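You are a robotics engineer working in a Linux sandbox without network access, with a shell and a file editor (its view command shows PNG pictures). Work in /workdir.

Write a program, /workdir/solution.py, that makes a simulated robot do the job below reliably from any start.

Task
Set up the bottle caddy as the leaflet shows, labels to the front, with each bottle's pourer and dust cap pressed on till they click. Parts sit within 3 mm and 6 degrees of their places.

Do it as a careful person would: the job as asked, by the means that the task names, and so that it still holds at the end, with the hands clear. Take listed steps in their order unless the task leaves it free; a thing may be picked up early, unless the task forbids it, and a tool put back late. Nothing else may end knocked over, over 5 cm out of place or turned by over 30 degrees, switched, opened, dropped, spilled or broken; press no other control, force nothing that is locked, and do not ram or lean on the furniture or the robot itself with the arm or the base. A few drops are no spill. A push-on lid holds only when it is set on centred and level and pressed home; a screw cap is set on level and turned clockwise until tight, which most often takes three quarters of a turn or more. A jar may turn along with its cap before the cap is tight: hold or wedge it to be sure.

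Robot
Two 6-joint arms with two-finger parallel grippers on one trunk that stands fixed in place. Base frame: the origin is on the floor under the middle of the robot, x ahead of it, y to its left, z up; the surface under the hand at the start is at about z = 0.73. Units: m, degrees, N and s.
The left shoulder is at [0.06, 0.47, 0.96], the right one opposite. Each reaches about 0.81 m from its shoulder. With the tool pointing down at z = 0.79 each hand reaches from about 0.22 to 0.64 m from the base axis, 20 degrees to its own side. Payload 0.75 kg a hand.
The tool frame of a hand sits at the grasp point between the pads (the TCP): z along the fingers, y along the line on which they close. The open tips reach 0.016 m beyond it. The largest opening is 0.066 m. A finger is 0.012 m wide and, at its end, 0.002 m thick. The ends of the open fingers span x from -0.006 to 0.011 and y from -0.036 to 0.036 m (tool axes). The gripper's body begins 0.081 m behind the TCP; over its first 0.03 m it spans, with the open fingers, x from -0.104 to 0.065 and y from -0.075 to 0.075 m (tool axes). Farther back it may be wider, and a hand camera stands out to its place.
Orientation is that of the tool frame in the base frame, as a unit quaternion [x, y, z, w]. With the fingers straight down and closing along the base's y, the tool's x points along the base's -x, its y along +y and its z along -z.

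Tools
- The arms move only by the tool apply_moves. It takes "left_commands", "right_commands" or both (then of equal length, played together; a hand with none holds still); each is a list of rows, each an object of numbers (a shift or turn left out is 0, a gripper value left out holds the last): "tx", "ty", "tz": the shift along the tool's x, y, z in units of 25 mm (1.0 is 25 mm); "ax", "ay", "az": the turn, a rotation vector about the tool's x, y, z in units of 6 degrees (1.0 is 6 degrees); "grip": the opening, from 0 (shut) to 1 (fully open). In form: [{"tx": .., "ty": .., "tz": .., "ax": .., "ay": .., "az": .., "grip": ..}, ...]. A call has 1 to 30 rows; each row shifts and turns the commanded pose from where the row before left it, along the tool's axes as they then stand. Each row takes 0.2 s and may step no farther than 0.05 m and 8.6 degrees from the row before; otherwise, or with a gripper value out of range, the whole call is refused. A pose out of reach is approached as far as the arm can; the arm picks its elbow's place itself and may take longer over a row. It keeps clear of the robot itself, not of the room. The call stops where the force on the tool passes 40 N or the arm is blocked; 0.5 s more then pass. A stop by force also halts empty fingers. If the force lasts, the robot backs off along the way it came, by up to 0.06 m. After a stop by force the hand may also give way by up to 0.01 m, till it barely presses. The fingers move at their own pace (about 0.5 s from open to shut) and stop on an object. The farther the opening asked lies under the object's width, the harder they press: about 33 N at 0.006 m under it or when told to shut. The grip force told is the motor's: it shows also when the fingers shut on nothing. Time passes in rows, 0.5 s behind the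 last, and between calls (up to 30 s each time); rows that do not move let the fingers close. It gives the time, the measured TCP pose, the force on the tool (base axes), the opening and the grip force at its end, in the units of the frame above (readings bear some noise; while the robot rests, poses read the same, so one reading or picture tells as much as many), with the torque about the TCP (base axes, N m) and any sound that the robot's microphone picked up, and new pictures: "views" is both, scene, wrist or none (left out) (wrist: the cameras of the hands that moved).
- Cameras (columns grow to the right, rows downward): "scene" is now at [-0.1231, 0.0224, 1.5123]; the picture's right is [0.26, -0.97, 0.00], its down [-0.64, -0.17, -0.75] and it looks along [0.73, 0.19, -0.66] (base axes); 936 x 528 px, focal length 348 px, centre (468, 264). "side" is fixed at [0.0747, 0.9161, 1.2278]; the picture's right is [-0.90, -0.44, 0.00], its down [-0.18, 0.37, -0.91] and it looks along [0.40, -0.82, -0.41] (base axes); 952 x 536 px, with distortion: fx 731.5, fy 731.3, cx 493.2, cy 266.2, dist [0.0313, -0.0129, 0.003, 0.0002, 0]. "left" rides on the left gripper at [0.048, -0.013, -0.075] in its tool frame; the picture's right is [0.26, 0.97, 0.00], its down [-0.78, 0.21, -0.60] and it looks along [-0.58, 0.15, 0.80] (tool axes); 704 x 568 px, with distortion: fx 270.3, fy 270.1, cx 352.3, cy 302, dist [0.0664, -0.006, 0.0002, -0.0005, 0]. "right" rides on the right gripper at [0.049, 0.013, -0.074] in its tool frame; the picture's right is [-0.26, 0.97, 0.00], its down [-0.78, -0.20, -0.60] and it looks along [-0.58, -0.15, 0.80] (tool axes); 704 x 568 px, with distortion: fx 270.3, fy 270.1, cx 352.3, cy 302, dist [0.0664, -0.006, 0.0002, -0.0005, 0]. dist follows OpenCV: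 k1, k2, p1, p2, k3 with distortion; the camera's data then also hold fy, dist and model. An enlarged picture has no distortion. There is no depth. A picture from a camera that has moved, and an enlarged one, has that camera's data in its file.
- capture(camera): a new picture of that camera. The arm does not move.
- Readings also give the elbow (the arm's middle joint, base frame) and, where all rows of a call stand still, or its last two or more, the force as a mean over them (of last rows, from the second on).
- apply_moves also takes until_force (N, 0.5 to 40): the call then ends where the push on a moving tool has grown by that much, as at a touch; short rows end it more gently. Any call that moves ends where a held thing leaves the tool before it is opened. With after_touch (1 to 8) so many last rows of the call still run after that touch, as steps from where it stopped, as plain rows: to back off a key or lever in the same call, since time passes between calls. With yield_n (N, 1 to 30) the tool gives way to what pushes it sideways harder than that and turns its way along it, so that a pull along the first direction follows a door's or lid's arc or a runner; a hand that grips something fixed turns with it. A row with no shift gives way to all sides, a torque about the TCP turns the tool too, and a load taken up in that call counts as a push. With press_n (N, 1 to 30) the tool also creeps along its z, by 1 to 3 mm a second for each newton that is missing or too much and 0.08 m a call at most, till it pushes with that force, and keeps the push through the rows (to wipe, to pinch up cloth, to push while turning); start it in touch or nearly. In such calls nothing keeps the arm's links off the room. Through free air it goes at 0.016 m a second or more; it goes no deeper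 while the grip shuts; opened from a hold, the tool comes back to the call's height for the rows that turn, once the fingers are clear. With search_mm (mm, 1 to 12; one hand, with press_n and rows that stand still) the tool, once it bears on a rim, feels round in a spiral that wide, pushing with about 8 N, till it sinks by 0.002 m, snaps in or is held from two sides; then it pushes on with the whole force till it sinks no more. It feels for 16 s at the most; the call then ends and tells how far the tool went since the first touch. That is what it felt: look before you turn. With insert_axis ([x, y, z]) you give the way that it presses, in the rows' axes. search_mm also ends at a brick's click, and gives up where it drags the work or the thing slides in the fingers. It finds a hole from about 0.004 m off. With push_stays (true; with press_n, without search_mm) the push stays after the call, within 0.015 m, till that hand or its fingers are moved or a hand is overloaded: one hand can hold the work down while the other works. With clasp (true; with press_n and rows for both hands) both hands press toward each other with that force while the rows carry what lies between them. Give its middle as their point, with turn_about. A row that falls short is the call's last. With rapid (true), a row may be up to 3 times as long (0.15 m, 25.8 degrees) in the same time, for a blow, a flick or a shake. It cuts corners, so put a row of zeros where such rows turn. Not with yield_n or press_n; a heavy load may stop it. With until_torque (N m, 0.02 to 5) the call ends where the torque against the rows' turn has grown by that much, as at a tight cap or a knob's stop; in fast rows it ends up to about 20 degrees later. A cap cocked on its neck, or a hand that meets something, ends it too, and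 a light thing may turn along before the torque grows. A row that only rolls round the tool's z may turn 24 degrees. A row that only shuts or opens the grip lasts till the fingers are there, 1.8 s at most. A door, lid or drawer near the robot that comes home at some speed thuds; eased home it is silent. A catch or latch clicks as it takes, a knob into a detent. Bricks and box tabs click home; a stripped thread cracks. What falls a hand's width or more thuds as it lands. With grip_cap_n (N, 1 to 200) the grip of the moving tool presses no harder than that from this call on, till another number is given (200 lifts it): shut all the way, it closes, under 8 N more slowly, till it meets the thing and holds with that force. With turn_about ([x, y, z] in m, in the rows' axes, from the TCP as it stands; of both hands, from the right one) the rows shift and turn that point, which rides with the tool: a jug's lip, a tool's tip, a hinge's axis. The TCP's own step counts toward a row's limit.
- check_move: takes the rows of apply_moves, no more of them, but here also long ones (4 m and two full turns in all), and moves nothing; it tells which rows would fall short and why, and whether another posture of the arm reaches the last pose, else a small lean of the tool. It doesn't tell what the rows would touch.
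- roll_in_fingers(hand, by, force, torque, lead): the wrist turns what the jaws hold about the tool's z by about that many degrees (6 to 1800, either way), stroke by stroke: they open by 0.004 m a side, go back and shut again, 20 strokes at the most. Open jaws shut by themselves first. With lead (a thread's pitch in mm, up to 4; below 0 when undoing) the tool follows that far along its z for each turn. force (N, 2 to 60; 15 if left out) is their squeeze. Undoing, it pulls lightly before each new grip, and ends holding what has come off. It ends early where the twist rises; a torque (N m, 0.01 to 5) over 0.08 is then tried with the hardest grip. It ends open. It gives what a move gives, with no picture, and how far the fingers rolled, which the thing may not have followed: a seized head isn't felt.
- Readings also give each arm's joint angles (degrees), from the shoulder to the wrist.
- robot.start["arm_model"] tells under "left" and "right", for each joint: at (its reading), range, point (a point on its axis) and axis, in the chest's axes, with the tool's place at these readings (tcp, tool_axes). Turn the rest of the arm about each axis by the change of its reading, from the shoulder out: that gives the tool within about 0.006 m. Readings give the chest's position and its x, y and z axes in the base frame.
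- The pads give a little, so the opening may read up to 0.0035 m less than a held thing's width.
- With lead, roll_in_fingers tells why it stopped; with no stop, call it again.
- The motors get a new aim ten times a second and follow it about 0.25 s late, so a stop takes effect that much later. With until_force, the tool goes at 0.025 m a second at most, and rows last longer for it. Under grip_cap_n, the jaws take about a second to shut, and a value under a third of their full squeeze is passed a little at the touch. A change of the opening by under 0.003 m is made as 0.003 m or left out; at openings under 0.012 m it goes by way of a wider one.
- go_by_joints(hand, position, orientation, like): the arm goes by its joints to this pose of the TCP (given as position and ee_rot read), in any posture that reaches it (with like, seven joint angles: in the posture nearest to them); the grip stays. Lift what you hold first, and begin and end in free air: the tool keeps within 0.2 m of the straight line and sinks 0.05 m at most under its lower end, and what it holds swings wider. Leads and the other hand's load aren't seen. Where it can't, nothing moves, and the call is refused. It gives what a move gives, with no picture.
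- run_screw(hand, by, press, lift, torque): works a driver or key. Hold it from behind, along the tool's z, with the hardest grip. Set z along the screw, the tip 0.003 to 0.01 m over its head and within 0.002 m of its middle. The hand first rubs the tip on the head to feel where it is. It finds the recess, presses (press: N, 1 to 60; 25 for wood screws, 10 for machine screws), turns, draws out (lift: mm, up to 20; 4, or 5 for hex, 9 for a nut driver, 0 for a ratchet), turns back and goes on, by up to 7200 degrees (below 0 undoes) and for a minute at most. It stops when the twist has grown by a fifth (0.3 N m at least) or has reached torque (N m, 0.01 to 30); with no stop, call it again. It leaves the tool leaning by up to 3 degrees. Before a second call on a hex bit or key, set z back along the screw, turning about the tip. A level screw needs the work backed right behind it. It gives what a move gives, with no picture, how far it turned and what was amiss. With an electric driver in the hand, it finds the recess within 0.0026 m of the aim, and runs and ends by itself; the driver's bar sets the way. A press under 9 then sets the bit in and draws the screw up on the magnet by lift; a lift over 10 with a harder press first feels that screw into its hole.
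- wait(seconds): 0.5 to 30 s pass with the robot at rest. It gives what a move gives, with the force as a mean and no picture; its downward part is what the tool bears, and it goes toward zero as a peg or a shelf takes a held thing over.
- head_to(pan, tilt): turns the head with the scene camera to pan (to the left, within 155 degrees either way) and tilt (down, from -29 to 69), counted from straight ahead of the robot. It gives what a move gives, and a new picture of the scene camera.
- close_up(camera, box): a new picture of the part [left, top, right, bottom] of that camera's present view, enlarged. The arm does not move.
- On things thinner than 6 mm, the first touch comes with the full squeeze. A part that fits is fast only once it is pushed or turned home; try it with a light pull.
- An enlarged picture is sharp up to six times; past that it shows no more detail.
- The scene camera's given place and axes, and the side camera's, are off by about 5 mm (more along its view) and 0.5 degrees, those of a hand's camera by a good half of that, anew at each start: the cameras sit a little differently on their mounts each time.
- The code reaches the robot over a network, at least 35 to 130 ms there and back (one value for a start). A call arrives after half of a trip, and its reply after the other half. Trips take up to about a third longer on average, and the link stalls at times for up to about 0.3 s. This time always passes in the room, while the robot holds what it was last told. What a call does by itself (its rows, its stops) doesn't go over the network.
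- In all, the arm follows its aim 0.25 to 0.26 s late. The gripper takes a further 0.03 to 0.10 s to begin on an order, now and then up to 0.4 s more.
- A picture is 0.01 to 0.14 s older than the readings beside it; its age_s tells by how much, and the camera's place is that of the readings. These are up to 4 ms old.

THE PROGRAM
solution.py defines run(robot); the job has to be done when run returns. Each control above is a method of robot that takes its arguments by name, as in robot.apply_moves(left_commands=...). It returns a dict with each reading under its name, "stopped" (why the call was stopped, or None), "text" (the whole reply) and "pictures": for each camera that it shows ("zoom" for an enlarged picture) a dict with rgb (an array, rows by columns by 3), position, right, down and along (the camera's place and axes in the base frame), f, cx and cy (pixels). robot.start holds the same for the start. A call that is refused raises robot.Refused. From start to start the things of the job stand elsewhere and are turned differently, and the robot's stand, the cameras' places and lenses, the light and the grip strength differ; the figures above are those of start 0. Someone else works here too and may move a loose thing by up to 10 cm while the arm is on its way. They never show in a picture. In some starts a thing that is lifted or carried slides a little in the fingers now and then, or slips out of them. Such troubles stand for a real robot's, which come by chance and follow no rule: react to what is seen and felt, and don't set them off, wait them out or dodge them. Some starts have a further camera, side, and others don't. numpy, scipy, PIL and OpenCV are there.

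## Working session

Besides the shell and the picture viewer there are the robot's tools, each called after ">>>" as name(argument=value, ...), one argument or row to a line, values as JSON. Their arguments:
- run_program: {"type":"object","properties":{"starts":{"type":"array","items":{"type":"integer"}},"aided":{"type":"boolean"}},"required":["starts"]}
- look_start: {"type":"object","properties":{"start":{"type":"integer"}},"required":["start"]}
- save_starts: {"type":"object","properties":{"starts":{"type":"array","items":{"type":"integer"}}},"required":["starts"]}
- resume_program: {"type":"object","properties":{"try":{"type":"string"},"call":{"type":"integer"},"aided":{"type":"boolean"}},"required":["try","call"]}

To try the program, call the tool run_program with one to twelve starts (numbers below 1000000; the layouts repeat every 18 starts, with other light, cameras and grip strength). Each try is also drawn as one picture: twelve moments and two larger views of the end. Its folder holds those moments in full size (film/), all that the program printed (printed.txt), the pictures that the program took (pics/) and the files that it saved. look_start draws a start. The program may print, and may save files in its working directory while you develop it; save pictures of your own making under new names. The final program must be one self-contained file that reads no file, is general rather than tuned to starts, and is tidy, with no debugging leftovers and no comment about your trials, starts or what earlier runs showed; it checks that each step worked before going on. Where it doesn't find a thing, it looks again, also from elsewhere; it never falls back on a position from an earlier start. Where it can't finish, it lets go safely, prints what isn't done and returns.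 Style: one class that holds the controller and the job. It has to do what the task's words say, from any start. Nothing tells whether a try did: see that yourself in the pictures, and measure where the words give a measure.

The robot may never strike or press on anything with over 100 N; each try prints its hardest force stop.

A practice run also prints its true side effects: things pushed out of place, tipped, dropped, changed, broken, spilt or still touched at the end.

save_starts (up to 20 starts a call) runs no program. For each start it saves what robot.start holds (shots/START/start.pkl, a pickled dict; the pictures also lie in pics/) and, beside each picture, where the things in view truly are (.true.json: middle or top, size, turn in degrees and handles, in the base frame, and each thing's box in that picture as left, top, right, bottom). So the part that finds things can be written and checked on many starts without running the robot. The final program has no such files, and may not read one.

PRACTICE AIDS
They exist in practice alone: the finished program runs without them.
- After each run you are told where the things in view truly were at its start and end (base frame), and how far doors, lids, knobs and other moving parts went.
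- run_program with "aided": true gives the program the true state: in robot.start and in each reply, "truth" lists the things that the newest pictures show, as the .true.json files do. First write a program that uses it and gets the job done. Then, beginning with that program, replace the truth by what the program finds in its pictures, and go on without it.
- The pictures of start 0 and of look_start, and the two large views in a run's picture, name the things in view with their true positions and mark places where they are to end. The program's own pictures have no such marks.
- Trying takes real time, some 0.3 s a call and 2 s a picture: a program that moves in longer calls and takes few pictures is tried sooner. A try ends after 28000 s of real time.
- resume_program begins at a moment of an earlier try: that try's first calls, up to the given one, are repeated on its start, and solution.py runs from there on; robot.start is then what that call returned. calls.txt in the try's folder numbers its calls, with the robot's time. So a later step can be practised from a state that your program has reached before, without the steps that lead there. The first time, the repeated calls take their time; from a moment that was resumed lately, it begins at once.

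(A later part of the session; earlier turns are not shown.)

>>> run_program(
  starts=[214,215,216,217,218,219,220,221,222,223,224,225],
)

```text
start 214: the program ran to its end; ended at 1084 s after 649 calls; force stops 0; side effects: none; picture: runs/027_start214/film.png
truly, at the start (base frame, m): bottle caddy middle [0.535, 0.023, 0.748], turned -89.0 degrees; square vermouth bottle middle [0.568, 0.377, 0.794], turned -24.0 degrees; square red bitter bottle middle [0.409, 0.211, 0.794], turned 41.0 degrees; square pimento dram bottle middle [0.482, 0.223, 0.794], turned -89.0 degrees; large thimble measure middle [0.414, 0.036, 0.75], turned -157.0 degrees; small thimble measure middle [0.559, 0.23, 0.745], turned 66.0 degrees; green pourer middle [0.533, -0.188, 0.774], turned -94.0 degrees; green dust cap middle [0.67, -0.214, 0.742], turned -69.0 degrees; red pourer middle [0.593, -0.192, 0.774], turned -94.0 degrees; red dust cap middle [0.409, -0.238, 0.737], turned -96.0 degrees; yellow pourer middle [0.473, -0.183, 0.774], turned -94.0 degrees; yellow dust cap middle [0.405, -0.177, 0.742], turned -67.0 degrees; pourer holder middle [0.533, -0.188, 0.742], turned -94.0 degrees; kumquat middle [0.395, 0.52, 0.751], turned -90.0 degrees; leaflet middle [0.758, 0.047, 0.863], turned -86.0 degrees; black spill tray middle [0.51, 0.525, 0.736], turned -90.0 degrees
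truly, at the end (base frame, m): bottle caddy middle [0.535, 0.023, 0.748], turned -89.0 degrees; square vermouth bottle middle [0.533, 0.128, 0.804], turned -89.0 degrees; square red bitter bottle middle [0.535, 0.059, 0.804], turned -89.0 degrees; square pimento dram bottle middle [0.536, -0.013, 0.804], turned -90.0 degrees; large thimble measure middle [0.553, -0.071, 0.774], turned -164.0 degrees; small thimble measure middle [0.523, -0.114, 0.769], turned 37.0 degrees; green pourer middle [0.533, 0.128, 0.884], turned -41.0 degrees; green dust cap middle [0.533, 0.128, 0.916], turned 35.0 degrees; red pourer middle [0.535, 0.059, 0.884], turned -122.0 degrees; red dust cap middle [0.535, 0.059, 0.916], turned 170.0 degrees; yellow pourer middle [0.536, -0.013, 0.884], turned -33.0 degrees; yellow dust cap middle [0.536, -0.013, 0.916], turned 10.0 degrees; green mailer left inner wall middle [0.255, -0.673, 0.731], turned to 0.0 degrees (shut 90.0, open 0.0); green mailer left wall top middle [0.255, -0.703, 0.731], turned to 0.0 degrees (shut 90.0, open 0.0); cherry pick middle [0.395, 0.589, 0.753], turned -90.0 degrees; green mailer left outer wall middle [0.255, -0.734, 0.731], turned to -0.0 degrees (shut 90.0, open 0.0)
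truly, parts that move: green mailer left inner wall turns from 90 (shut) to 0 (open) degrees: 0 at the start, 0 to 0 on the way, 0 at the end; green mailer left wall top turns from 90 (shut) to 0 (open) degrees: 0 at the start, 0 to 0 on the way, 0 at the end; green mailer left outer wall turns from 90 (shut) to 0 (open) degrees: -0 at the start, -0 to -0 on the way, -0 at the end; green mailer left front ear turns from 90 (shut) to 0 (open) degrees: -0 at the start, -0 to -0 on the way, -0 at the end; green mailer left back ear turns from 90 (shut) to 0 (open) degrees: 0 at the start, 0 to 0 on the way, 0 at the end
The caddy is set up.

start 215: the program ran to its end; ended at 1297 s after 747 calls; force stops 0; side effects: none; picture: runs/027_start215/film.png
truly, at the start (base frame, m): bottle caddy middle [0.562, -0.04, 0.748], turned -90.0 degrees; square vermouth bottle middle [0.573, 0.261, 0.794], turned -89.0 degrees; square red bitter bottle middle [0.379, 0.172, 0.794], turned -89.0 degrees; square pimento dram bottle middle [0.579, 0.16, 0.794], turned -91.0 degrees; large thimble measure middle [0.499, 0.19, 0.75], turned 117.0 degrees; small thimble measure middle [0.355, -0.122, 0.745], turned -116.0 degrees; green pourer middle [0.388, -0.263, 0.774], turned -78.0 degrees; green dust cap middle [0.56, -0.227, 0.742], turned -118.0 degrees; red pourer middle [0.447, -0.251, 0.774], turned -78.0 degrees; red dust cap middle [0.583, -0.339, 0.742], turned -68.0 degrees; yellow pourer middle [0.33, -0.275, 0.774], turned -78.0 degrees; yellow dust cap middle [0.549, -0.386, 0.737], turned 8.0 degrees; pourer holder middle [0.388, -0.263, 0.742], turned -78.0 degrees; kumquat middle [0.395, 0.42, 0.751], turned -90.0 degrees
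truly, at the end (base frame, m): bottle caddy middle [0.562, -0.04, 0.748], turned -90.0 degrees; square vermouth bottle middle [0.562, 0.065, 0.804], turned -90.0 degrees; square red bitter bottle middle [0.562, -0.006, 0.804], turned -90.0 degrees; square pimento dram bottle middle [0.561, -0.075, 0.804], turned -90.0 degrees; large thimble measure middle [0.579, -0.134, 0.774], turned -160.0 degrees; small thimble measure middle [0.547, -0.177, 0.769], turned -27.0 degrees; green pourer middle [0.562, 0.065, 0.884], turned -75.0 degrees; green dust cap middle [0.562, 0.065, 0.916], turned -165.0 degrees; red pourer middle [0.562, -0.006, 0.884], turned 17.0 degrees; red dust cap middle [0.562, -0.006, 0.916], turned -103.0 degrees; yellow pourer middle [0.561, -0.075, 0.884], turned -8.0 degrees; yellow dust cap middle [0.561, -0.075, 0.916], turned 145.0 degrees; cherry pick middle [0.395, 0.489, 0.753], turned -90.0 degrees; green mailer left inner wall middle [0.255, -0.773, 0.731], turned to 0.0 degrees (shut 90.0, open 0.0); garnish rest middle [0.395, 0.465, 0.743], turned -90.0 degrees; green mailer left wall top middle [0.255, -0.803, 0.731], turned to 0.0 degrees (shut 90.0, open 0.0)
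truly, parts that move: green mailer left inner wall turns from 90 (shut) to 0 (open) degrees: 0 at the start, 0 to 0 on the way, 0 at the end; green mailer left wall top turns from 90 (shut) to 0 (open) degrees: 0 at the start, 0 to 0 on the way, 0 at the end; green mailer left outer wall turns from 90 (shut) to 0 (open) degrees: -0 at the start, -0 to -0 on the way, -0 at the end; green mailer left front ear turns from 90 (shut) to 0 (open) degrees: -0 at the start, -0 to -0 on the way, -0 at the end
Trying again: the left arm stopped: stopped in row 8 (left hand): the held thing left the tool; the commanded pose is now the measured one.
The caddy is set up.

start 216: the program ran to its end; ended at 1132 s after 668 calls; force stops 0; side effects: none; picture: runs/027_start216/film.png
truly, at the start (base frame, m): bottle caddy middle [0.448, 0.142, 0.748], turned 60.0 degrees; square vermouth bottle middle [0.602, 0.471, 0.794], turned -88.0 degrees; square red bitter bottle middle [0.444, 0.417, 0.794], turned -142.0 degrees; square pimento dram bottle middle [0.557, 0.353, 0.794], turned -61.0 degrees; large thimble measure middle [0.349, 0.409, 0.75], turned 94.0 degrees; small thimble measure middle [0.613, 0.151, 0.745], turned -15.0 degrees; green pourer middle [0.544, -0.088, 0.774], turned -94.0 degrees; green dust cap middle [0.644, -0.192, 0.742], turned -79.0 degrees; red pourer middle [0.604, -0.092, 0.774], turned -94.0 degrees; red dust cap middle [0.405, -0.064, 0.737], turned 116.0 degrees; yellow pourer middle [0.484, -0.084, 0.774], turned -94.0 degrees; yellow dust cap middle [0.422, -0.188, 0.742], turned -112.0 degrees; pourer holder middle [0.544, -0.088, 0.742], turned -94.0 degrees
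truly, at the end (base frame, m): bottle caddy middle [0.448, 0.142, 0.748], turned 60.0 degrees; square vermouth bottle middle [0.395, 0.051, 0.804], turned 58.0 degrees; square red bitter bottle middle [0.43, 0.111, 0.804], turned 60.0 degrees; square pimento dram bottle middle [0.465, 0.172, 0.804], turned 61.0 degrees; large thimble measure middle [0.483, 0.232, 0.774], turned 163.0 degrees; small thimble measure middle [0.531, 0.252, 0.769], turned -55.0 degrees; green pourer middle [0.395, 0.051, 0.884], turned -65.0 degrees; green dust cap middle [0.395, 0.051, 0.916], turned -49.0 degrees; red pourer middle [0.43, 0.111, 0.884], turned -45.0 degrees; red dust cap middle [0.43, 0.111, 0.916], turned -135.0 degrees; yellow pourer middle [0.465, 0.172, 0.884], turned -33.0 degrees; yellow dust cap middle [0.465, 0.172, 0.916], turned -72.0 degrees; green mailer left wall top middle [0.255, -0.603, 0.731], turned to 0.0 degrees (shut 90.0, open 0.0); green mailer left inner wall middle [0.255, -0.573, 0.731], turned to 0.0 degrees (shut 90.0, open 0.0); green mailer left outer wall middle [0.255, -0.634, 0.731], turned to -0.0 degrees (shut 90.0, open 0.0); green mailer left front ear middle [0.17, -0.639, 0.731], turned to -0.0 degrees (shut 90.0, open 0.0)
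truly, parts that move: green mailer left wall top turns from 90 (shut) to 0 (open) degrees: 0 at the start, 0 to 0 on the way, 0 at the end; green mailer left inner wall turns from 90 (shut) to 0 (open) degrees: 0 at the start, 0 to 0 on the way, 0 at the end; green mailer left outer wall turns from 90 (shut) to 0 (open) degrees: -0 at the start, -0 to -0 on the way, -0 at the end; green mailer left back ear turns from 90 (shut) to 0 (open) degrees: 0 at the start, 0 to 0 on the way, 0 at the end; green mailer left front ear turns from 90 (shut) to 0 (open) degrees: -0 at the start, -0 to -0 on the way, -0 at the end; green mailer left lid wing turns from 90 (shut) to 0 (open) degrees: 0 at the start, 0 to 0 on the way, 0 at the end
The caddy is set up.

start 217: the program ran to its end; ended at 1158 s after 690 calls; force stops 0; side effects: none; picture: runs/027_start217/film.png
truly, at the start (base frame, m): bottle caddy middle [0.521, 0.017, 0.748], turned -60.0 degrees; square vermouth bottle middle [0.65, 0.317, 0.794], turned -90.0 degrees; square red bitter bottle middle [0.429, 0.23, 0.794], turned -112.0 degrees; square pimento dram bottle middle [0.564, 0.28, 0.794], turned -71.0 degrees; large thimble measure middle [0.274, 0.051, 0.75], turned 93.0 degrees; small thimble measure middle [0.497, 0.359, 0.745], turned -121.0 degrees; green pourer middle [0.494, -0.194, 0.774], turned -89.0 degrees; green dust cap middle [0.63, -0.22, 0.742], turned -113.0 degrees; red pourer middle [0.554, -0.193, 0.774], turned -89.0 degrees; red dust cap middle [0.348, -0.252, 0.742], turned -117.0 degrees; yellow pourer middle [0.434, -0.195, 0.774], turned -89.0 degrees; yellow dust cap middle [0.584, -0.3, 0.742], turned -117.0 degrees; pourer holder middle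 [0.494, -0.194, 0.742], turned -89.0 degrees
truly, at the end (base frame, m): bottle caddy middle [0.521, 0.017, 0.748], turned -60.0 degrees; square vermouth bottle middle [0.468, 0.109, 0.804], turned -60.0 degrees; square red bitter bottle middle [0.504, 0.047, 0.804], turned -60.0 degrees; square pimento dram bottle middle [0.537, -0.013, 0.804], turned -60.0 degrees; large thimble measure middle [0.581, -0.058, 0.774], turned 32.0 degrees; small thimble measure middle [0.575, -0.11, 0.769], turned 173.0 degrees; green pourer middle [0.468, 0.109, 0.884], turned -46.0 degrees; green dust cap middle [0.468, 0.109, 0.916], turned -65.0 degrees; red pourer middle [0.504, 0.047, 0.884], turned -111.0 degrees; red dust cap middle [0.504, 0.047, 0.916], turned -8.0 degrees; yellow pourer middle [0.537, -0.013, 0.884], turned 145.0 degrees; yellow dust cap middle [0.537, -0.013, 0.916], turned -43.0 degrees; green mailer left inner wall middle [0.255, -0.673, 0.731], turned to 0.0 degrees (shut 90.0, open 0.0); green mailer left wall top middle [0.255, -0.703, 0.731], turned to 0.0 degrees (shut 90.0, open 0.0); cherry pick middle [0.395, 0.589, 0.753], turned -90.0 degrees; green mailer left outer wall middle [0.255, -0.734, 0.731], turned to -0.0 degrees (shut 90.0, open 0.0)
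truly, parts that move: green mailer left inner wall turns from 90 (shut) to 0 (open) degrees: 0 at the start, 0 to 0 on the way, 0 at the end; green mailer left wall top turns from 90 (shut) to 0 (open) degrees: 0 at the start, 0 to 0 on the way, 0 at the end; green mailer left outer wall turns from 90 (shut) to 0 (open) degrees: -0 at the start, -0 to -0 on the way, -0 at the end; green mailer left front ear turns from 90 (shut) to 0 (open) degrees: -0 at the start, -0 to -0 on the way, -0 at the end; green mailer left lid wing turns from 90 (shut) to 0 (open) degrees: 0 at the start, 0 to 0 on the way, 0 at the end
Trying again: the red cap isn't where it was.
The caddy is set up.

start 218: the program ran to its end; ended at 1247 s after 723 calls; force stops 0; side effects: none; picture: runs/027_start218/film.png
truly, at the start (base frame, m): bottle caddy middle [0.549, -0.055, 0.748], turned -68.0 degrees; square vermouth bottle middle [0.587, 0.252, 0.794], turned -117.0 degrees; square red bitter bottle middle [0.486, 0.176, 0.794], turned 99.0 degrees; square pimento dram bottle middle [0.565, 0.169, 0.794], turned -118.0 degrees; large thimble measure middle [0.656, 0.255, 0.75], turned -115.0 degrees; small thimble measure middle [0.289, 0.092, 0.745], turned -111.0 degrees; green pourer middle [0.53, -0.275, 0.774], turned -93.0 degrees; green dust cap middle [0.731, -0.325, 0.742], turned -70.0 degrees; red pourer middle [0.59, -0.278, 0.774], turned -93.0 degrees; red dust cap middle [0.429, -0.362, 0.737], turned -92.0 degrees; yellow pourer middle [0.47, -0.272, 0.774], turned -93.0 degrees; yellow dust cap middle [0.498, -0.341, 0.742], turned -96.0 degrees; walnut serving board middle [0.505, 0.71, 0.739], turned -90.0 degrees; cherry pick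 middle [0.445, 0.489, 0.753], turned -90.0 degrees; copper tin middle [0.56, 0.538, 0.778], turned -90.0 degrees; garnish rest middle [0.445, 0.465, 0.743], turned -90.0 degrees
truly, at the end (base frame, m): bottle caddy middle [0.549, -0.055, 0.748], turned -68.0 degrees; square vermouth bottle middle [0.51, 0.043, 0.804], turned -67.0 degrees; square red bitter bottle middle [0.537, -0.023, 0.804], turned -68.0 degrees; square pimento dram bottle middle [0.563, -0.088, 0.804], turned -68.0 degrees; large thimble measure middle [0.6, -0.137, 0.774], turned -7.0 degrees; small thimble measure middle [0.587, -0.187, 0.769], turned -147.0 degrees; green pourer middle [0.51, 0.043, 0.884], turned -45.0 degrees; green dust cap middle [0.51, 0.043, 0.916], turned -51.0 degrees; red pourer middle [0.537, -0.023, 0.884], turned -115.0 degrees; red dust cap middle [0.537, -0.023, 0.916], turned 176.0 degrees; yellow pourer middle [0.563, -0.088, 0.884], turned -130.0 degrees; yellow dust cap middle [0.563, -0.088, 0.916], turned -132.0 degrees; green mailer left inner wall middle [0.305, -0.773, 0.731], turned to 0.0 degrees (shut 90.0, open 0.0); cherry pick middle [0.445, 0.489, 0.753], turned -90.0 degrees; green mailer left wall top middle [0.305, -0.803, 0.731], turned to 0.0 degrees (shut 90.0, open 0.0); garnish rest middle [0.445, 0.465, 0.743], turned -90.0 degrees
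truly, parts that move: green mailer left inner wall turns from 90 (shut) to 0 (open) degrees: 0 at the start, 0 to 0 on the way, 0 at the end; green mailer left wall top turns from 90 (shut) to 0 (open) degrees: 0 at the start, 0 to 0 on the way, 0 at the end; green mailer left front ear turns from 90 (shut) to 0 (open) degrees: -0 at the start, -0 to -0 on the way, -0 at the end; green mailer left outer wall turns from 90 (shut) to 0 (open) degrees: -0 at the start, -0 to -0 on the way, -0 at the end
Trying again: the left arm stopped: stopped in row 10 (left hand): the held thing left the tool; the commanded pose is now the measured one.
Trying again: the small measure isn't where it was.
The caddy is set up.

start 219: the program ran to its end; ended at 1244 s after 710 calls; force stops 0; side effects: none; picture: runs/027_start219/film.png
truly, at the start (base frame, m): bottle caddy middle [0.513, 0.041, 0.748], turned -94.0 degrees; square vermouth bottle middle [0.51, 0.39, 0.794], turned -129.0 degrees; square red bitter bottle middle [0.49, 0.291, 0.794], turned -96.0 degrees; square pimento dram bottle middle [0.58, 0.307, 0.794], turned -112.0 degrees; large thimble measure middle [0.339, 0.146, 0.75], turned 175.0 degrees; small thimble measure middle [0.391, -0.05, 0.745], turned -131.0 degrees; green pourer middle [0.483, -0.166, 0.774], turned -88.0 degrees; green dust cap middle [0.63, -0.219, 0.737], turned -169.0 degrees; red pourer middle [0.543, -0.164, 0.774], turned -88.0 degrees; red dust cap middle [0.354, -0.214, 0.742], turned -107.0 degrees; yellow pourer middle [0.423, -0.169, 0.774], turned -88.0 degrees; yellow dust cap middle [0.469, -0.251, 0.737], turned 106.0 degrees; pourer holder middle [0.483, -0.166, 0.742], turned -88.0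 degrees; kumquat middle [0.395, 0.52, 0.751], turned -90.0 degrees; leaflet middle [0.739, 0.041, 0.863], turned -83.0 degrees; black spill tray middle [0.51, 0.525, 0.736], turned -90.0 degrees
truly, at the end (base frame, m): bottle caddy middle [0.513, 0.041, 0.748], turned -94.0 degrees; square vermouth bottle middle [0.519, 0.146, 0.804], turned -94.0 degrees; square red bitter bottle middle [0.515, 0.076, 0.804], turned -95.0 degrees; square pimento dram bottle middle [0.51, 0.005, 0.804], turned -94.0 degrees; large thimble measure middle [0.523, -0.055, 0.774], turned -121.0 degrees; small thimble measure middle [0.488, -0.096, 0.769], turned -134.0 degrees; green pourer middle [0.519, 0.146, 0.884], turned -12.0 degrees; green dust cap middle [0.519, 0.146, 0.916], turned -146.0 degrees; red pourer middle [0.515, 0.076, 0.884], turned -7.0 degrees; red dust cap middle [0.515, 0.076, 0.916], turned -15.0 degrees; yellow pourer middle [0.51, 0.005, 0.884], turned 53.0 degrees; yellow dust cap middle [0.51, 0.005, 0.916], turned -87.0 degrees; green mailer left inner wall middle [0.255, -0.673, 0.731], turned to 0.0 degrees (shut 90.0, open 0.0); green mailer left wall top middle [0.255, -0.703, 0.731], turned to 0.0 degrees (shut 90.0, open 0.0); cherry pick middle [0.395, 0.589, 0.753], turned -90.0 degrees; green mailer left outer wall middle [0.255, -0.734, 0.731], turned to -0.0 degrees (shut 90.0, open 0.0)
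truly, parts that move: green mailer left inner wall turns from 90 (shut) to 0 (open) degrees: 0 at the start, 0 to 0 on the way, 0 at the end; green mailer left wall top turns from 90 (shut) to 0 (open) degrees: 0 at the start, 0 to 0 on the way, 0 at the end; green mailer left outer wall turns from 90 (shut) to 0 (open) degrees: -0 at the start, -0 to -0 on the way, -0 at the end; green mailer left front ear turns from 90 (shut) to 0 (open) degrees: -0 at the start, -0 to -0 on the way, -0 at the end; green mailer left back ear turns from 90 (shut) to 0 (open) degrees: 0 at the start, 0 to 0 on the way, 0 at the end
Trying again: the large measure isn't where it was.
The caddy is set up.

start 220: the program ran to its end; ended at 1342 s after 819 calls; force stops 0; side effects: none; picture: runs/027_start220/film.png
truly, at the start (base frame, m): bottle caddy middle [0.509, 0.159, 0.748], turned -92.0 degrees; square vermouth bottle middle [0.577, 0.484, 0.794], turned -124.0 degrees; square red bitter bottle middle [0.352, 0.352, 0.794], turned 143.0 degrees; square pimento dram bottle middle [0.46, 0.428, 0.794], turned -18.0 degrees; large thimble measure middle [0.61, 0.086, 0.75], turned 39.0 degrees; small thimble measure middle [0.624, 0.287, 0.745], turned -94.0 degrees; green pourer middle [0.497, -0.074, 0.774], turned -82.0 degrees; green dust cap middle [0.56, -0.158, 0.737], turned 163.0 degrees; red pourer middle [0.557, -0.065, 0.774], turned -82.0 degrees; red dust cap middle [0.505, -0.214, 0.742], turned -116.0 degrees; yellow pourer middle [0.438, -0.082, 0.774], turned -82.0 degrees; yellow dust cap middle [0.631, -0.091, 0.742], turned -114.0 degrees; pourer holder middle [0.497, -0.074, 0.742], turned -82.0 degrees; kumquat middle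 [0.395, 0.62, 0.751], turned -90.0 degrees; leaflet middle [0.767, 0.137, 0.863], turned -93.0 degrees; black spill tray middle [0.51, 0.625, 0.736], turned -90.0 degrees
truly, at the end (base frame, m): bottle caddy middle [0.509, 0.159, 0.748], turned -92.0 degrees; square vermouth bottle middle [0.513, 0.264, 0.804], turned -90.0 degrees; square red bitter bottle middle [0.511, 0.195, 0.804], turned -92.0 degrees; square pimento dram bottle middle [0.508, 0.125, 0.804], turned -92.0 degrees; large thimble measure middle [0.522, 0.064, 0.774], turned 86.0 degrees; small thimble measure middle [0.488, 0.023, 0.769], turned -97.0 degrees; green pourer middle [0.513, 0.264, 0.884], turned -16.0 degrees; green dust cap middle [0.513, 0.264, 0.916], turned 86.0 degrees; red pourer middle [0.511, 0.195, 0.884], turned -13.0 degrees; red dust cap middle [0.511, 0.195, 0.916], turned -37.0 degrees; yellow pourer middle [0.508, 0.125, 0.884], turned -35.0 degrees; yellow dust cap middle [0.508, 0.125, 0.916], turned -34.0 degrees; green mailer left inner wall middle [0.255, -0.573, 0.731], turned to 0.0 degrees (shut 90.0, open 0.0); green mailer left wall top middle [0.255, -0.603, 0.731], turned to 0.0 degrees (shut 90.0, open 0.0); green mailer left outer wall middle [0.255, -0.634, 0.731], turned to -0.0 degrees (shut 90.0, open 0.0); green mailer left front ear middle [0.17, -0.639, 0.731], turned to -0.0 degrees (shut 90.0, open 0.0)
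truly, parts that move: green mailer left inner wall turns from 90 (shut) to 0 (open) degrees: 0 at the start, 0 to 0 on the way, 0 at the end; green mailer left wall top turns from 90 (shut) to 0 (open) degrees: 0 at the start, 0 to 0 on the way, 0 at the end; green mailer left outer wall turns from 90 (shut) to 0 (open) degrees: -0 at the start, -0 to -0 on the way, -0 at the end; green mailer left back ear turns from 90 (shut) to 0 (open) degrees: 0 at the start, 0 to 0 on the way, 0 at the end; green mailer left front ear turns from 90 (shut) to 0 (open) degrees: -0 at the start, -0 to -0 on the way, -0 at the end; green mailer left lid wing turns from 90 (shut) to 0 (open) degrees: 0 at the start, 0 to 0 on the way, 0 at the end
Trying again: the red cap isn't where it was.
The caddy is set up.

start 221: the program ran to its end; ended at 1297 s after 756 calls; force stops 0; side effects: none; picture: runs/027_start221/film.png
truly, at the start (base frame, m): bottle caddy middle [0.474, 0.031, 0.748], turned -87.0 degrees; square vermouth bottle middle [0.517, 0.391, 0.794], turned 115.0 degrees; square red bitter bottle middle [0.429, 0.237, 0.794], turned 104.0 degrees; square pimento dram bottle middle [0.545, 0.248, 0.794], turned -125.0 degrees; large thimble measure middle [0.429, 0.319, 0.75], turned 34.0 degrees; small thimble measure middle [0.584, 0.016, 0.745], turned 37.0 degrees; green pourer middle [0.492, -0.198, 0.774], turned -82.0 degrees; green dust cap middle [0.683, -0.255, 0.742], turned -118.0 degrees; red pourer middle [0.552, -0.189, 0.774], turned -82.0 degrees; red dust cap middle [0.384, -0.129, 0.742], turned -83.0 degrees; yellow pourer middle [0.433, -0.206, 0.774], turned -82.0 degrees; yellow dust cap middle [0.633, -0.271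, 0.742], turned -98.0 degrees; pourer holder middle [0.492, -0.198, 0.742], turned -82.0 degrees; kumquat middle [0.395, 0.52, 0.751], turned -90.0 degrees
truly, at the end (base frame, m): bottle caddy middle [0.474, 0.031, 0.748], turned -87.0 degrees; square vermouth bottle middle [0.469, 0.136, 0.804], turned -88.0 degrees; square red bitter bottle middle [0.473, 0.067, 0.804], turned -87.0 degrees; square pimento dram bottle middle [0.476, -0.005, 0.804], turned -87.0 degrees; large thimble measure middle [0.496, -0.063, 0.774], turned -57.0 degrees; small thimble measure middle [0.466, -0.106, 0.769], turned -30.0 degrees; green pourer middle [0.469, 0.136, 0.884], turned -31.0 degrees; green dust cap middle [0.469, 0.136, 0.916], turned -55.0 degrees; red pourer middle [0.473, 0.067, 0.884], turned -133.0 degrees; red dust cap middle [0.473, 0.067, 0.916], turned -68.0 degrees; yellow pourer middle [0.476, -0.005, 0.884], turned -19.0 degrees; yellow dust cap middle [0.476, -0.005, 0.916], turned -79.0 degrees; green mailer left inner wall middle [0.255, -0.673, 0.731], turned to 0.0 degrees (shut 90.0, open 0.0); green mailer left wall top middle [0.255, -0.703, 0.731], turned to 0.0 degrees (shut 90.0, open 0.0); cherry pick middle [0.395, 0.589, 0.753], turned -90.0 degrees; green mailer left outer wall middle [0.255, -0.734, 0.731], turned to -0.0 degrees (shut 90.0, open 0.0)
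truly, parts that move: green mailer left inner wall turns from 90 (shut) to 0 (open) degrees: 0 at the start, 0 to 0 on the way, 0 at the end; green mailer left wall top turns from 90 (shut) to 0 (open) degrees: 0 at the start, 0 to 0 on the way, 0 at the end; green mailer left outer wall turns from 90 (shut) to 0 (open) degrees: -0 at the start, -0 to -0 on the way, -0 at the end; green mailer left front ear turns from 90 (shut) to 0 (open) degrees: -0 at the start, -0 to -0 on the way, -0 at the end
Trying again: the left arm stopped: stopped in row 9 (left hand): the held thing left the tool; the commanded pose is now the measured one.
Trying again: the large measure isn't where it was.
The caddy is set up.

start 222: the program ran to its end; ended at 1082 s after 654 calls; force stops 0; side effects: none; picture: runs/027_start222/film.png
truly, at the start (base frame, m): bottle caddy middle [0.493, 0.029, 0.748], turned -111.0 degrees; square vermouth bottle middle [0.619, 0.394, 0.794], turned -113.0 degrees; square red bitter bottle middle [0.385, 0.252, 0.794], turned 29.0 degrees; square pimento dram bottle middle [0.595, 0.268, 0.794], turned -42.0 degrees; large thimble measure middle [0.332, 0.131, 0.75], turned 121.0 degrees; small thimble measure middle [0.394, 0.346, 0.745], turned 154.0 degrees; green pourer middle [0.482, -0.198, 0.774], turned -83.0 degrees; green dust cap middle [0.566, -0.261, 0.742], turned -104.0 degrees; red pourer middle [0.542, -0.19, 0.774], turned -83.0 degrees; red dust cap middle [0.343, -0.186, 0.742], turned -69.0 degrees; yellow pourer middle [0.423, -0.205, 0.774], turned -83.0 degrees; yellow dust cap middle [0.502, -0.286, 0.742], turned -71.0 degrees; pourer holder middle [0.482, -0.198, 0.742], turned -83.0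 degrees; leaflet middle [0.73, -0.042, 0.863], turned -84.0 degrees
truly, at the end (base frame, m): bottle caddy middle [0.493, 0.029, 0.748], turned -111.0 degrees; square vermouth bottle middle [0.531, 0.126, 0.804], turned -112.0 degrees; square red bitter bottle middle [0.505, 0.062, 0.804], turned -110.0 degrees; square pimento dram bottle middle [0.48, -0.004, 0.804], turned -112.0 degrees; large thimble measure middle [0.474, -0.066, 0.774], turned 154.0 degrees; small thimble measure middle [0.429, -0.094, 0.769], turned -54.0 degrees; green pourer middle [0.531, 0.126, 0.884], turned -34.0 degrees; green dust cap middle [0.531, 0.126, 0.916], turned -35.0 degrees; red pourer middle [0.505, 0.062, 0.884], turned 6.0 degrees; red dust cap middle [0.505, 0.062, 0.916], turned 40.0 degrees; yellow pourer middle [0.48, -0.004, 0.884], turned -20.0 degrees; yellow dust cap middle [0.48, -0.004, 0.916], turned 9.0 degrees; green mailer left inner wall middle [0.255, -0.673, 0.731], turned to 0.0 degrees (shut 90.0, open 0.0); green mailer left wall top middle [0.255, -0.703, 0.731], turned to 0.0 degrees (shut 90.0, open 0.0); cherry pick middle [0.395, 0.589, 0.753], turned -90.0 degrees; green mailer left outer wall middle [0.255, -0.734, 0.731], turned to -0.0 degrees (shut 90.0, open 0.0)
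truly, parts that move: green mailer left inner wall turns from 90 (shut) to 0 (open) degrees: 0 at the start, 0 to 0 on the way, 0 at the end; green mailer left wall top turns from 90 (shut) to 0 (open) degrees: 0 at the start, 0 to 0 on the way, 0 at the end; green mailer left outer wall turns from 90 (shut) to 0 (open) degrees: -0 at the start, -0 to -0 on the way, -0 at the end; green mailer left front ear turns from 90 (shut) to 0 (open) degrees: -0 at the start, -0 to -0 on the way, -0 at the end
The caddy is set up.

start 223: the program ran to its end; ended at 1035 s after 603 calls; force stops 0; side effects: none; picture: runs/027_start223/film.png
truly, at the start (base frame, m): bottle caddy middle [0.546, 0.037, 0.748], turned -113.0 degrees; square vermouth bottle middle [0.553, 0.381, 0.794], turned -76.0 degrees; square red bitter bottle middle [0.347, 0.167, 0.794], turned -65.0 degrees; square pimento dram bottle middle [0.602, 0.263, 0.794], turned -107.0 degrees; large thimble measure middle [0.368, -0.014, 0.75], turned 104.0 degrees; small thimble measure middle [0.287, -0.066, 0.745], turned -162.0 degrees; green pourer middle [0.542, -0.184, 0.774], turned -88.0 degrees; green dust cap middle [0.664, -0.177, 0.742], turned -86.0 degrees; red pourer middle [0.602, -0.181, 0.774], turned -88.0 degrees; red dust cap middle [0.558, -0.298, 0.737], turned -176.0 degrees; yellow pourer middle [0.482, -0.186, 0.774], turned -88.0 degrees; yellow dust cap middle [0.605, -0.274, 0.742], turned -78.0 degrees; pourer holder middle [0.542, -0.184, 0.742], turned -88.0 degrees; leaflet middle [0.772, 0.138, 0.863], turned -92.0 degrees; kumquat middle [0.395, 0.52, 0.751], turned -90.0 degrees
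truly, at the end (base frame, m): bottle caddy middle [0.546, 0.037, 0.748], turned -113.0 degrees; square vermouth bottle middle [0.588, 0.134, 0.804], turned -113.0 degrees; square red bitter bottle middle [0.559, 0.069, 0.804], turned -113.0 degrees; square pimento dram bottle middle [0.533, 0.004, 0.804], turned -113.0 degrees; large thimble measure middle [0.525, -0.056, 0.774], turned 26.0 degrees; small thimble measure middle [0.479, -0.083, 0.769], turned -137.0 degrees; green pourer middle [0.588, 0.134, 0.884], turned 15.0 degrees; green dust cap middle [0.588, 0.134, 0.916], turned 83.0 degrees; red pourer middle [0.559, 0.069, 0.884], turned -101.0 degrees; red dust cap middle [0.559, 0.069, 0.916], turned -110.0 degrees; yellow pourer middle [0.533, 0.004, 0.884], turned -26.0 degrees; yellow dust cap middle [0.533, 0.004, 0.916], turned -23.0 degrees; green mailer left inner wall middle [0.255, -0.673, 0.731], turned to 0.0 degrees (shut 90.0, open 0.0); green mailer left wall top middle [0.255, -0.703, 0.731], turned to 0.0 degrees (shut 90.0, open 0.0); cherry pick middle [0.395, 0.589, 0.753], turned -90.0 degrees; green mailer left outer wall middle [0.255, -0.734, 0.731], turned to -0.0 degrees (shut 90.0, open 0.0)
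truly, parts that move: green mailer left inner wall turns from 90 (shut) to 0 (open) degrees: 0 at the start, 0 to 0 on the way, 0 at the end; green mailer left wall top turns from 90 (shut) to 0 (open) degrees: 0 at the start, 0 to 0 on the way, 0 at the end; green mailer left outer wall turns from 90 (shut) to 0 (open) degrees: -0 at the start, -0 to -0 on the way, -0 at the end; green mailer left front ear turns from 90 (shut) to 0 (open) degrees: -0 at the start, -0 to -0 on the way, -0 at the end
The caddy is set up.

start 224: the program ran to its end; ended at 1273 s after 749 calls; force stops 0; side effects: none; picture: runs/027_start224/film.png
truly, at the start (base frame, m): bottle caddy middle [0.561, -0.031, 0.748], turned -88.0 degrees; square vermouth bottle middle [0.659, 0.248, 0.794], turned 148.0 degrees; square red bitter bottle middle [0.408, 0.071, 0.794], turned 134.0 degrees; square pimento dram bottle middle [0.562, 0.215, 0.794], turned -129.0 degrees; large thimble measure middle [0.316, 0.029, 0.75], turned 31.0 degrees; small thimble measure middle [0.316, -0.12, 0.745], turned -138.0 degrees; green pourer middle [0.527, -0.266, 0.774], turned -102.0 degrees; green dust cap middle [0.591, -0.397, 0.742], turned -65.0 degrees; red pourer middle [0.585, -0.278, 0.774], turned -102.0 degrees; red dust cap middle [0.471, -0.354, 0.742], turned -83.0 degrees; yellow pourer middle [0.468, -0.253, 0.774], turned -102.0 degrees; yellow dust cap middle [0.397, -0.339, 0.742], turned -53.0 degrees; pourer holder middle [0.527, -0.266, 0.742], turned -102.0 degrees
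truly, at the end (base frame, m): bottle caddy middle [0.561, -0.031, 0.748], turned -88.0 degrees; square vermouth bottle middle [0.558, 0.073, 0.804], turned -88.0 degrees; square red bitter bottle middle [0.559, 0.003, 0.804], turned -88.0 degrees; square pimento dram bottle middle [0.563, -0.065, 0.804], turned -88.0 degrees; large thimble measure middle [0.581, -0.125, 0.774], turned -27.0 degrees; small thimble measure middle [0.551, -0.168, 0.769], turned -173.0 degrees; green pourer middle [0.558, 0.073, 0.884], turned 6.0 degrees; green dust cap middle [0.558, 0.073, 0.916], turned 70.0 degrees; red pourer middle [0.559, 0.003, 0.884], turned -165.0 degrees; red dust cap middle [0.559, 0.003, 0.916], turned -161.0 degrees; yellow pourer middle [0.563, -0.065, 0.884], turned 110.0 degrees; yellow dust cap middle [0.563, -0.065, 0.916], turned 133.0 degrees; cherry pick middle [0.395, 0.489, 0.753], turned -90.0 degrees; green mailer left inner wall middle [0.255, -0.773, 0.731], turned to 0.0 degrees (shut 90.0, open 0.0); garnish rest middle [0.395, 0.465, 0.743], turned -90.0 degrees; green mailer left wall top middle [0.255, -0.803, 0.731], turned to 0.0 degrees (shut 90.0, open 0.0)
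truly, parts that move: green mailer left inner wall turns from 90 (shut) to 0 (open) degrees: 0 at the start, 0 to 0 on the way, 0 at the end; green mailer left wall top turns from 90 (shut) to 0 (open) degrees: 0 at the start, 0 to 0 on the way, 0 at the end; green mailer left outer wall turns from 90 (shut) to 0 (open) degrees: -0 at the start, -0 to -0 on the way, -0 at the end; green mailer left front ear turns from 90 (shut) to 0 (open) degrees: -0 at the start, -0 to -0 on the way, -0 at the end
Trying again: the green bottle needs another grip.
The caddy is set up.

start 225: the program ran to its end; ended at 1147 s after 701 calls; force stops 0; side effects: none; picture: runs/027_start225/film.png
truly, at the start (base frame, m): bottle caddy middle [0.467, -0.051, 0.748], turned -91.0 degrees; square vermouth bottle middle [0.602, 0.26, 0.794], turned -102.0 degrees; square red bitter bottle middle [0.35, 0.093, 0.794], turned 99.0 degrees; square pimento dram bottle middle [0.525, 0.169, 0.794], turned 44.0 degrees; large thimble measure middle [0.41, 0.165, 0.75], turned 144.0 degrees; small thimble measure middle [0.572, 0.062, 0.745], turned 115.0 degrees; green pourer middle [0.456, -0.28, 0.774], turned -97.0 degrees; green dust cap middle [0.578, -0.276, 0.737], turned -58.0 degrees; red pourer middle [0.516, -0.287, 0.774], turned -97.0 degrees; red dust cap middle [0.326, -0.339, 0.742], turned -107.0 degrees; yellow pourer middle [0.397, -0.272, 0.774], turned -97.0 degrees; yellow dust cap middle [0.499, -0.404, 0.742], turned -125.0 degrees; pourer holder middle [0.456, -0.28, 0.742], turned -97.0 degrees; kumquat middle [0.395, 0.42, 0.751], turned -90.0 degrees
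truly, at the end (base frame, m): bottle caddy middle [0.467, -0.051, 0.748], turned -91.0 degrees; square vermouth bottle middle [0.469, 0.055, 0.804], turned -92.0 degrees; square red bitter bottle middle [0.468, -0.015, 0.804], turned -90.0 degrees; square pimento dram bottle middle [0.467, -0.087, 0.804], turned -91.0 degrees; large thimble measure middle [0.482, -0.145, 0.774], turned 49.0 degrees; small thimble measure middle [0.449, -0.187, 0.769], turned 53.0 degrees; green pourer middle [0.469, 0.055, 0.884], turned -129.0 degrees; green dust cap middle [0.469, 0.055, 0.916], turned -174.0 degrees; red pourer middle [0.468, -0.015, 0.884], turned -112.0 degrees; red dust cap middle [0.468, -0.015, 0.916], turned 53.0 degrees; yellow pourer middle [0.467, -0.087, 0.884], turned -98.0 degrees; yellow dust cap middle [0.467, -0.087, 0.916], turned -118.0 degrees; cherry pick middle [0.395, 0.489, 0.753], turned -90.0 degrees; green mailer left inner wall middle [0.255, -0.773, 0.731], turned to 0.0 degrees (shut 90.0, open 0.0); garnish rest middle [0.395, 0.465, 0.743], turned -90.0 degrees; kumquat middle [0.395, 0.42, 0.751], turned -90.0 degrees
truly, parts that move: green mailer left inner wall turns from 90 (shut) to 0 (open) degrees: 0 at the start, 0 to 0 on the way, 0 at the end; green mailer left wall top turns from 90 (shut) to 0 (open) degrees: 0 at the start, 0 to 0 on the way, 0 at the end; green mailer left outer wall turns from 90 (shut) to 0 (open) degrees: -0 at the start, -0 to -0 on the way, -0 at the end; green mailer left front ear turns from 90 (shut) to 0 (open) degrees: -0 at the start, -0 to -0 on the way, -0 at the end
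Trying again: the green cap needs another grip.
The caddy is set up.
```

```bash
cd /workdir && md5sum solution.py /tmp/final_b.py && wc -l solution.py && ls runs | tail -15 && ls runs/027_start215 && cat runs/027_start215/printed.txt
```

```text
6fdc990f689cdc723d2ca2b93bbf3ffb  solution.py
6fdc990f689cdc723d2ca2b93bbf3ffb  /tmp/final_b.py
1969 solution.py
024_start212
025_start209
026_start209
027_start214
027_start215
027_start216
027_start217
027_start218
027_start219
027_start220
027_start221
027_start222
027_start223
027_start224
027_start225
calls.txt
film
film.png
pics
printed.txt
solution.py
Trying again: the left arm stopped: stopped in row 8 (left hand): the held thing left the tool; the commanded pose is now the measured one.
The caddy is set up.
```

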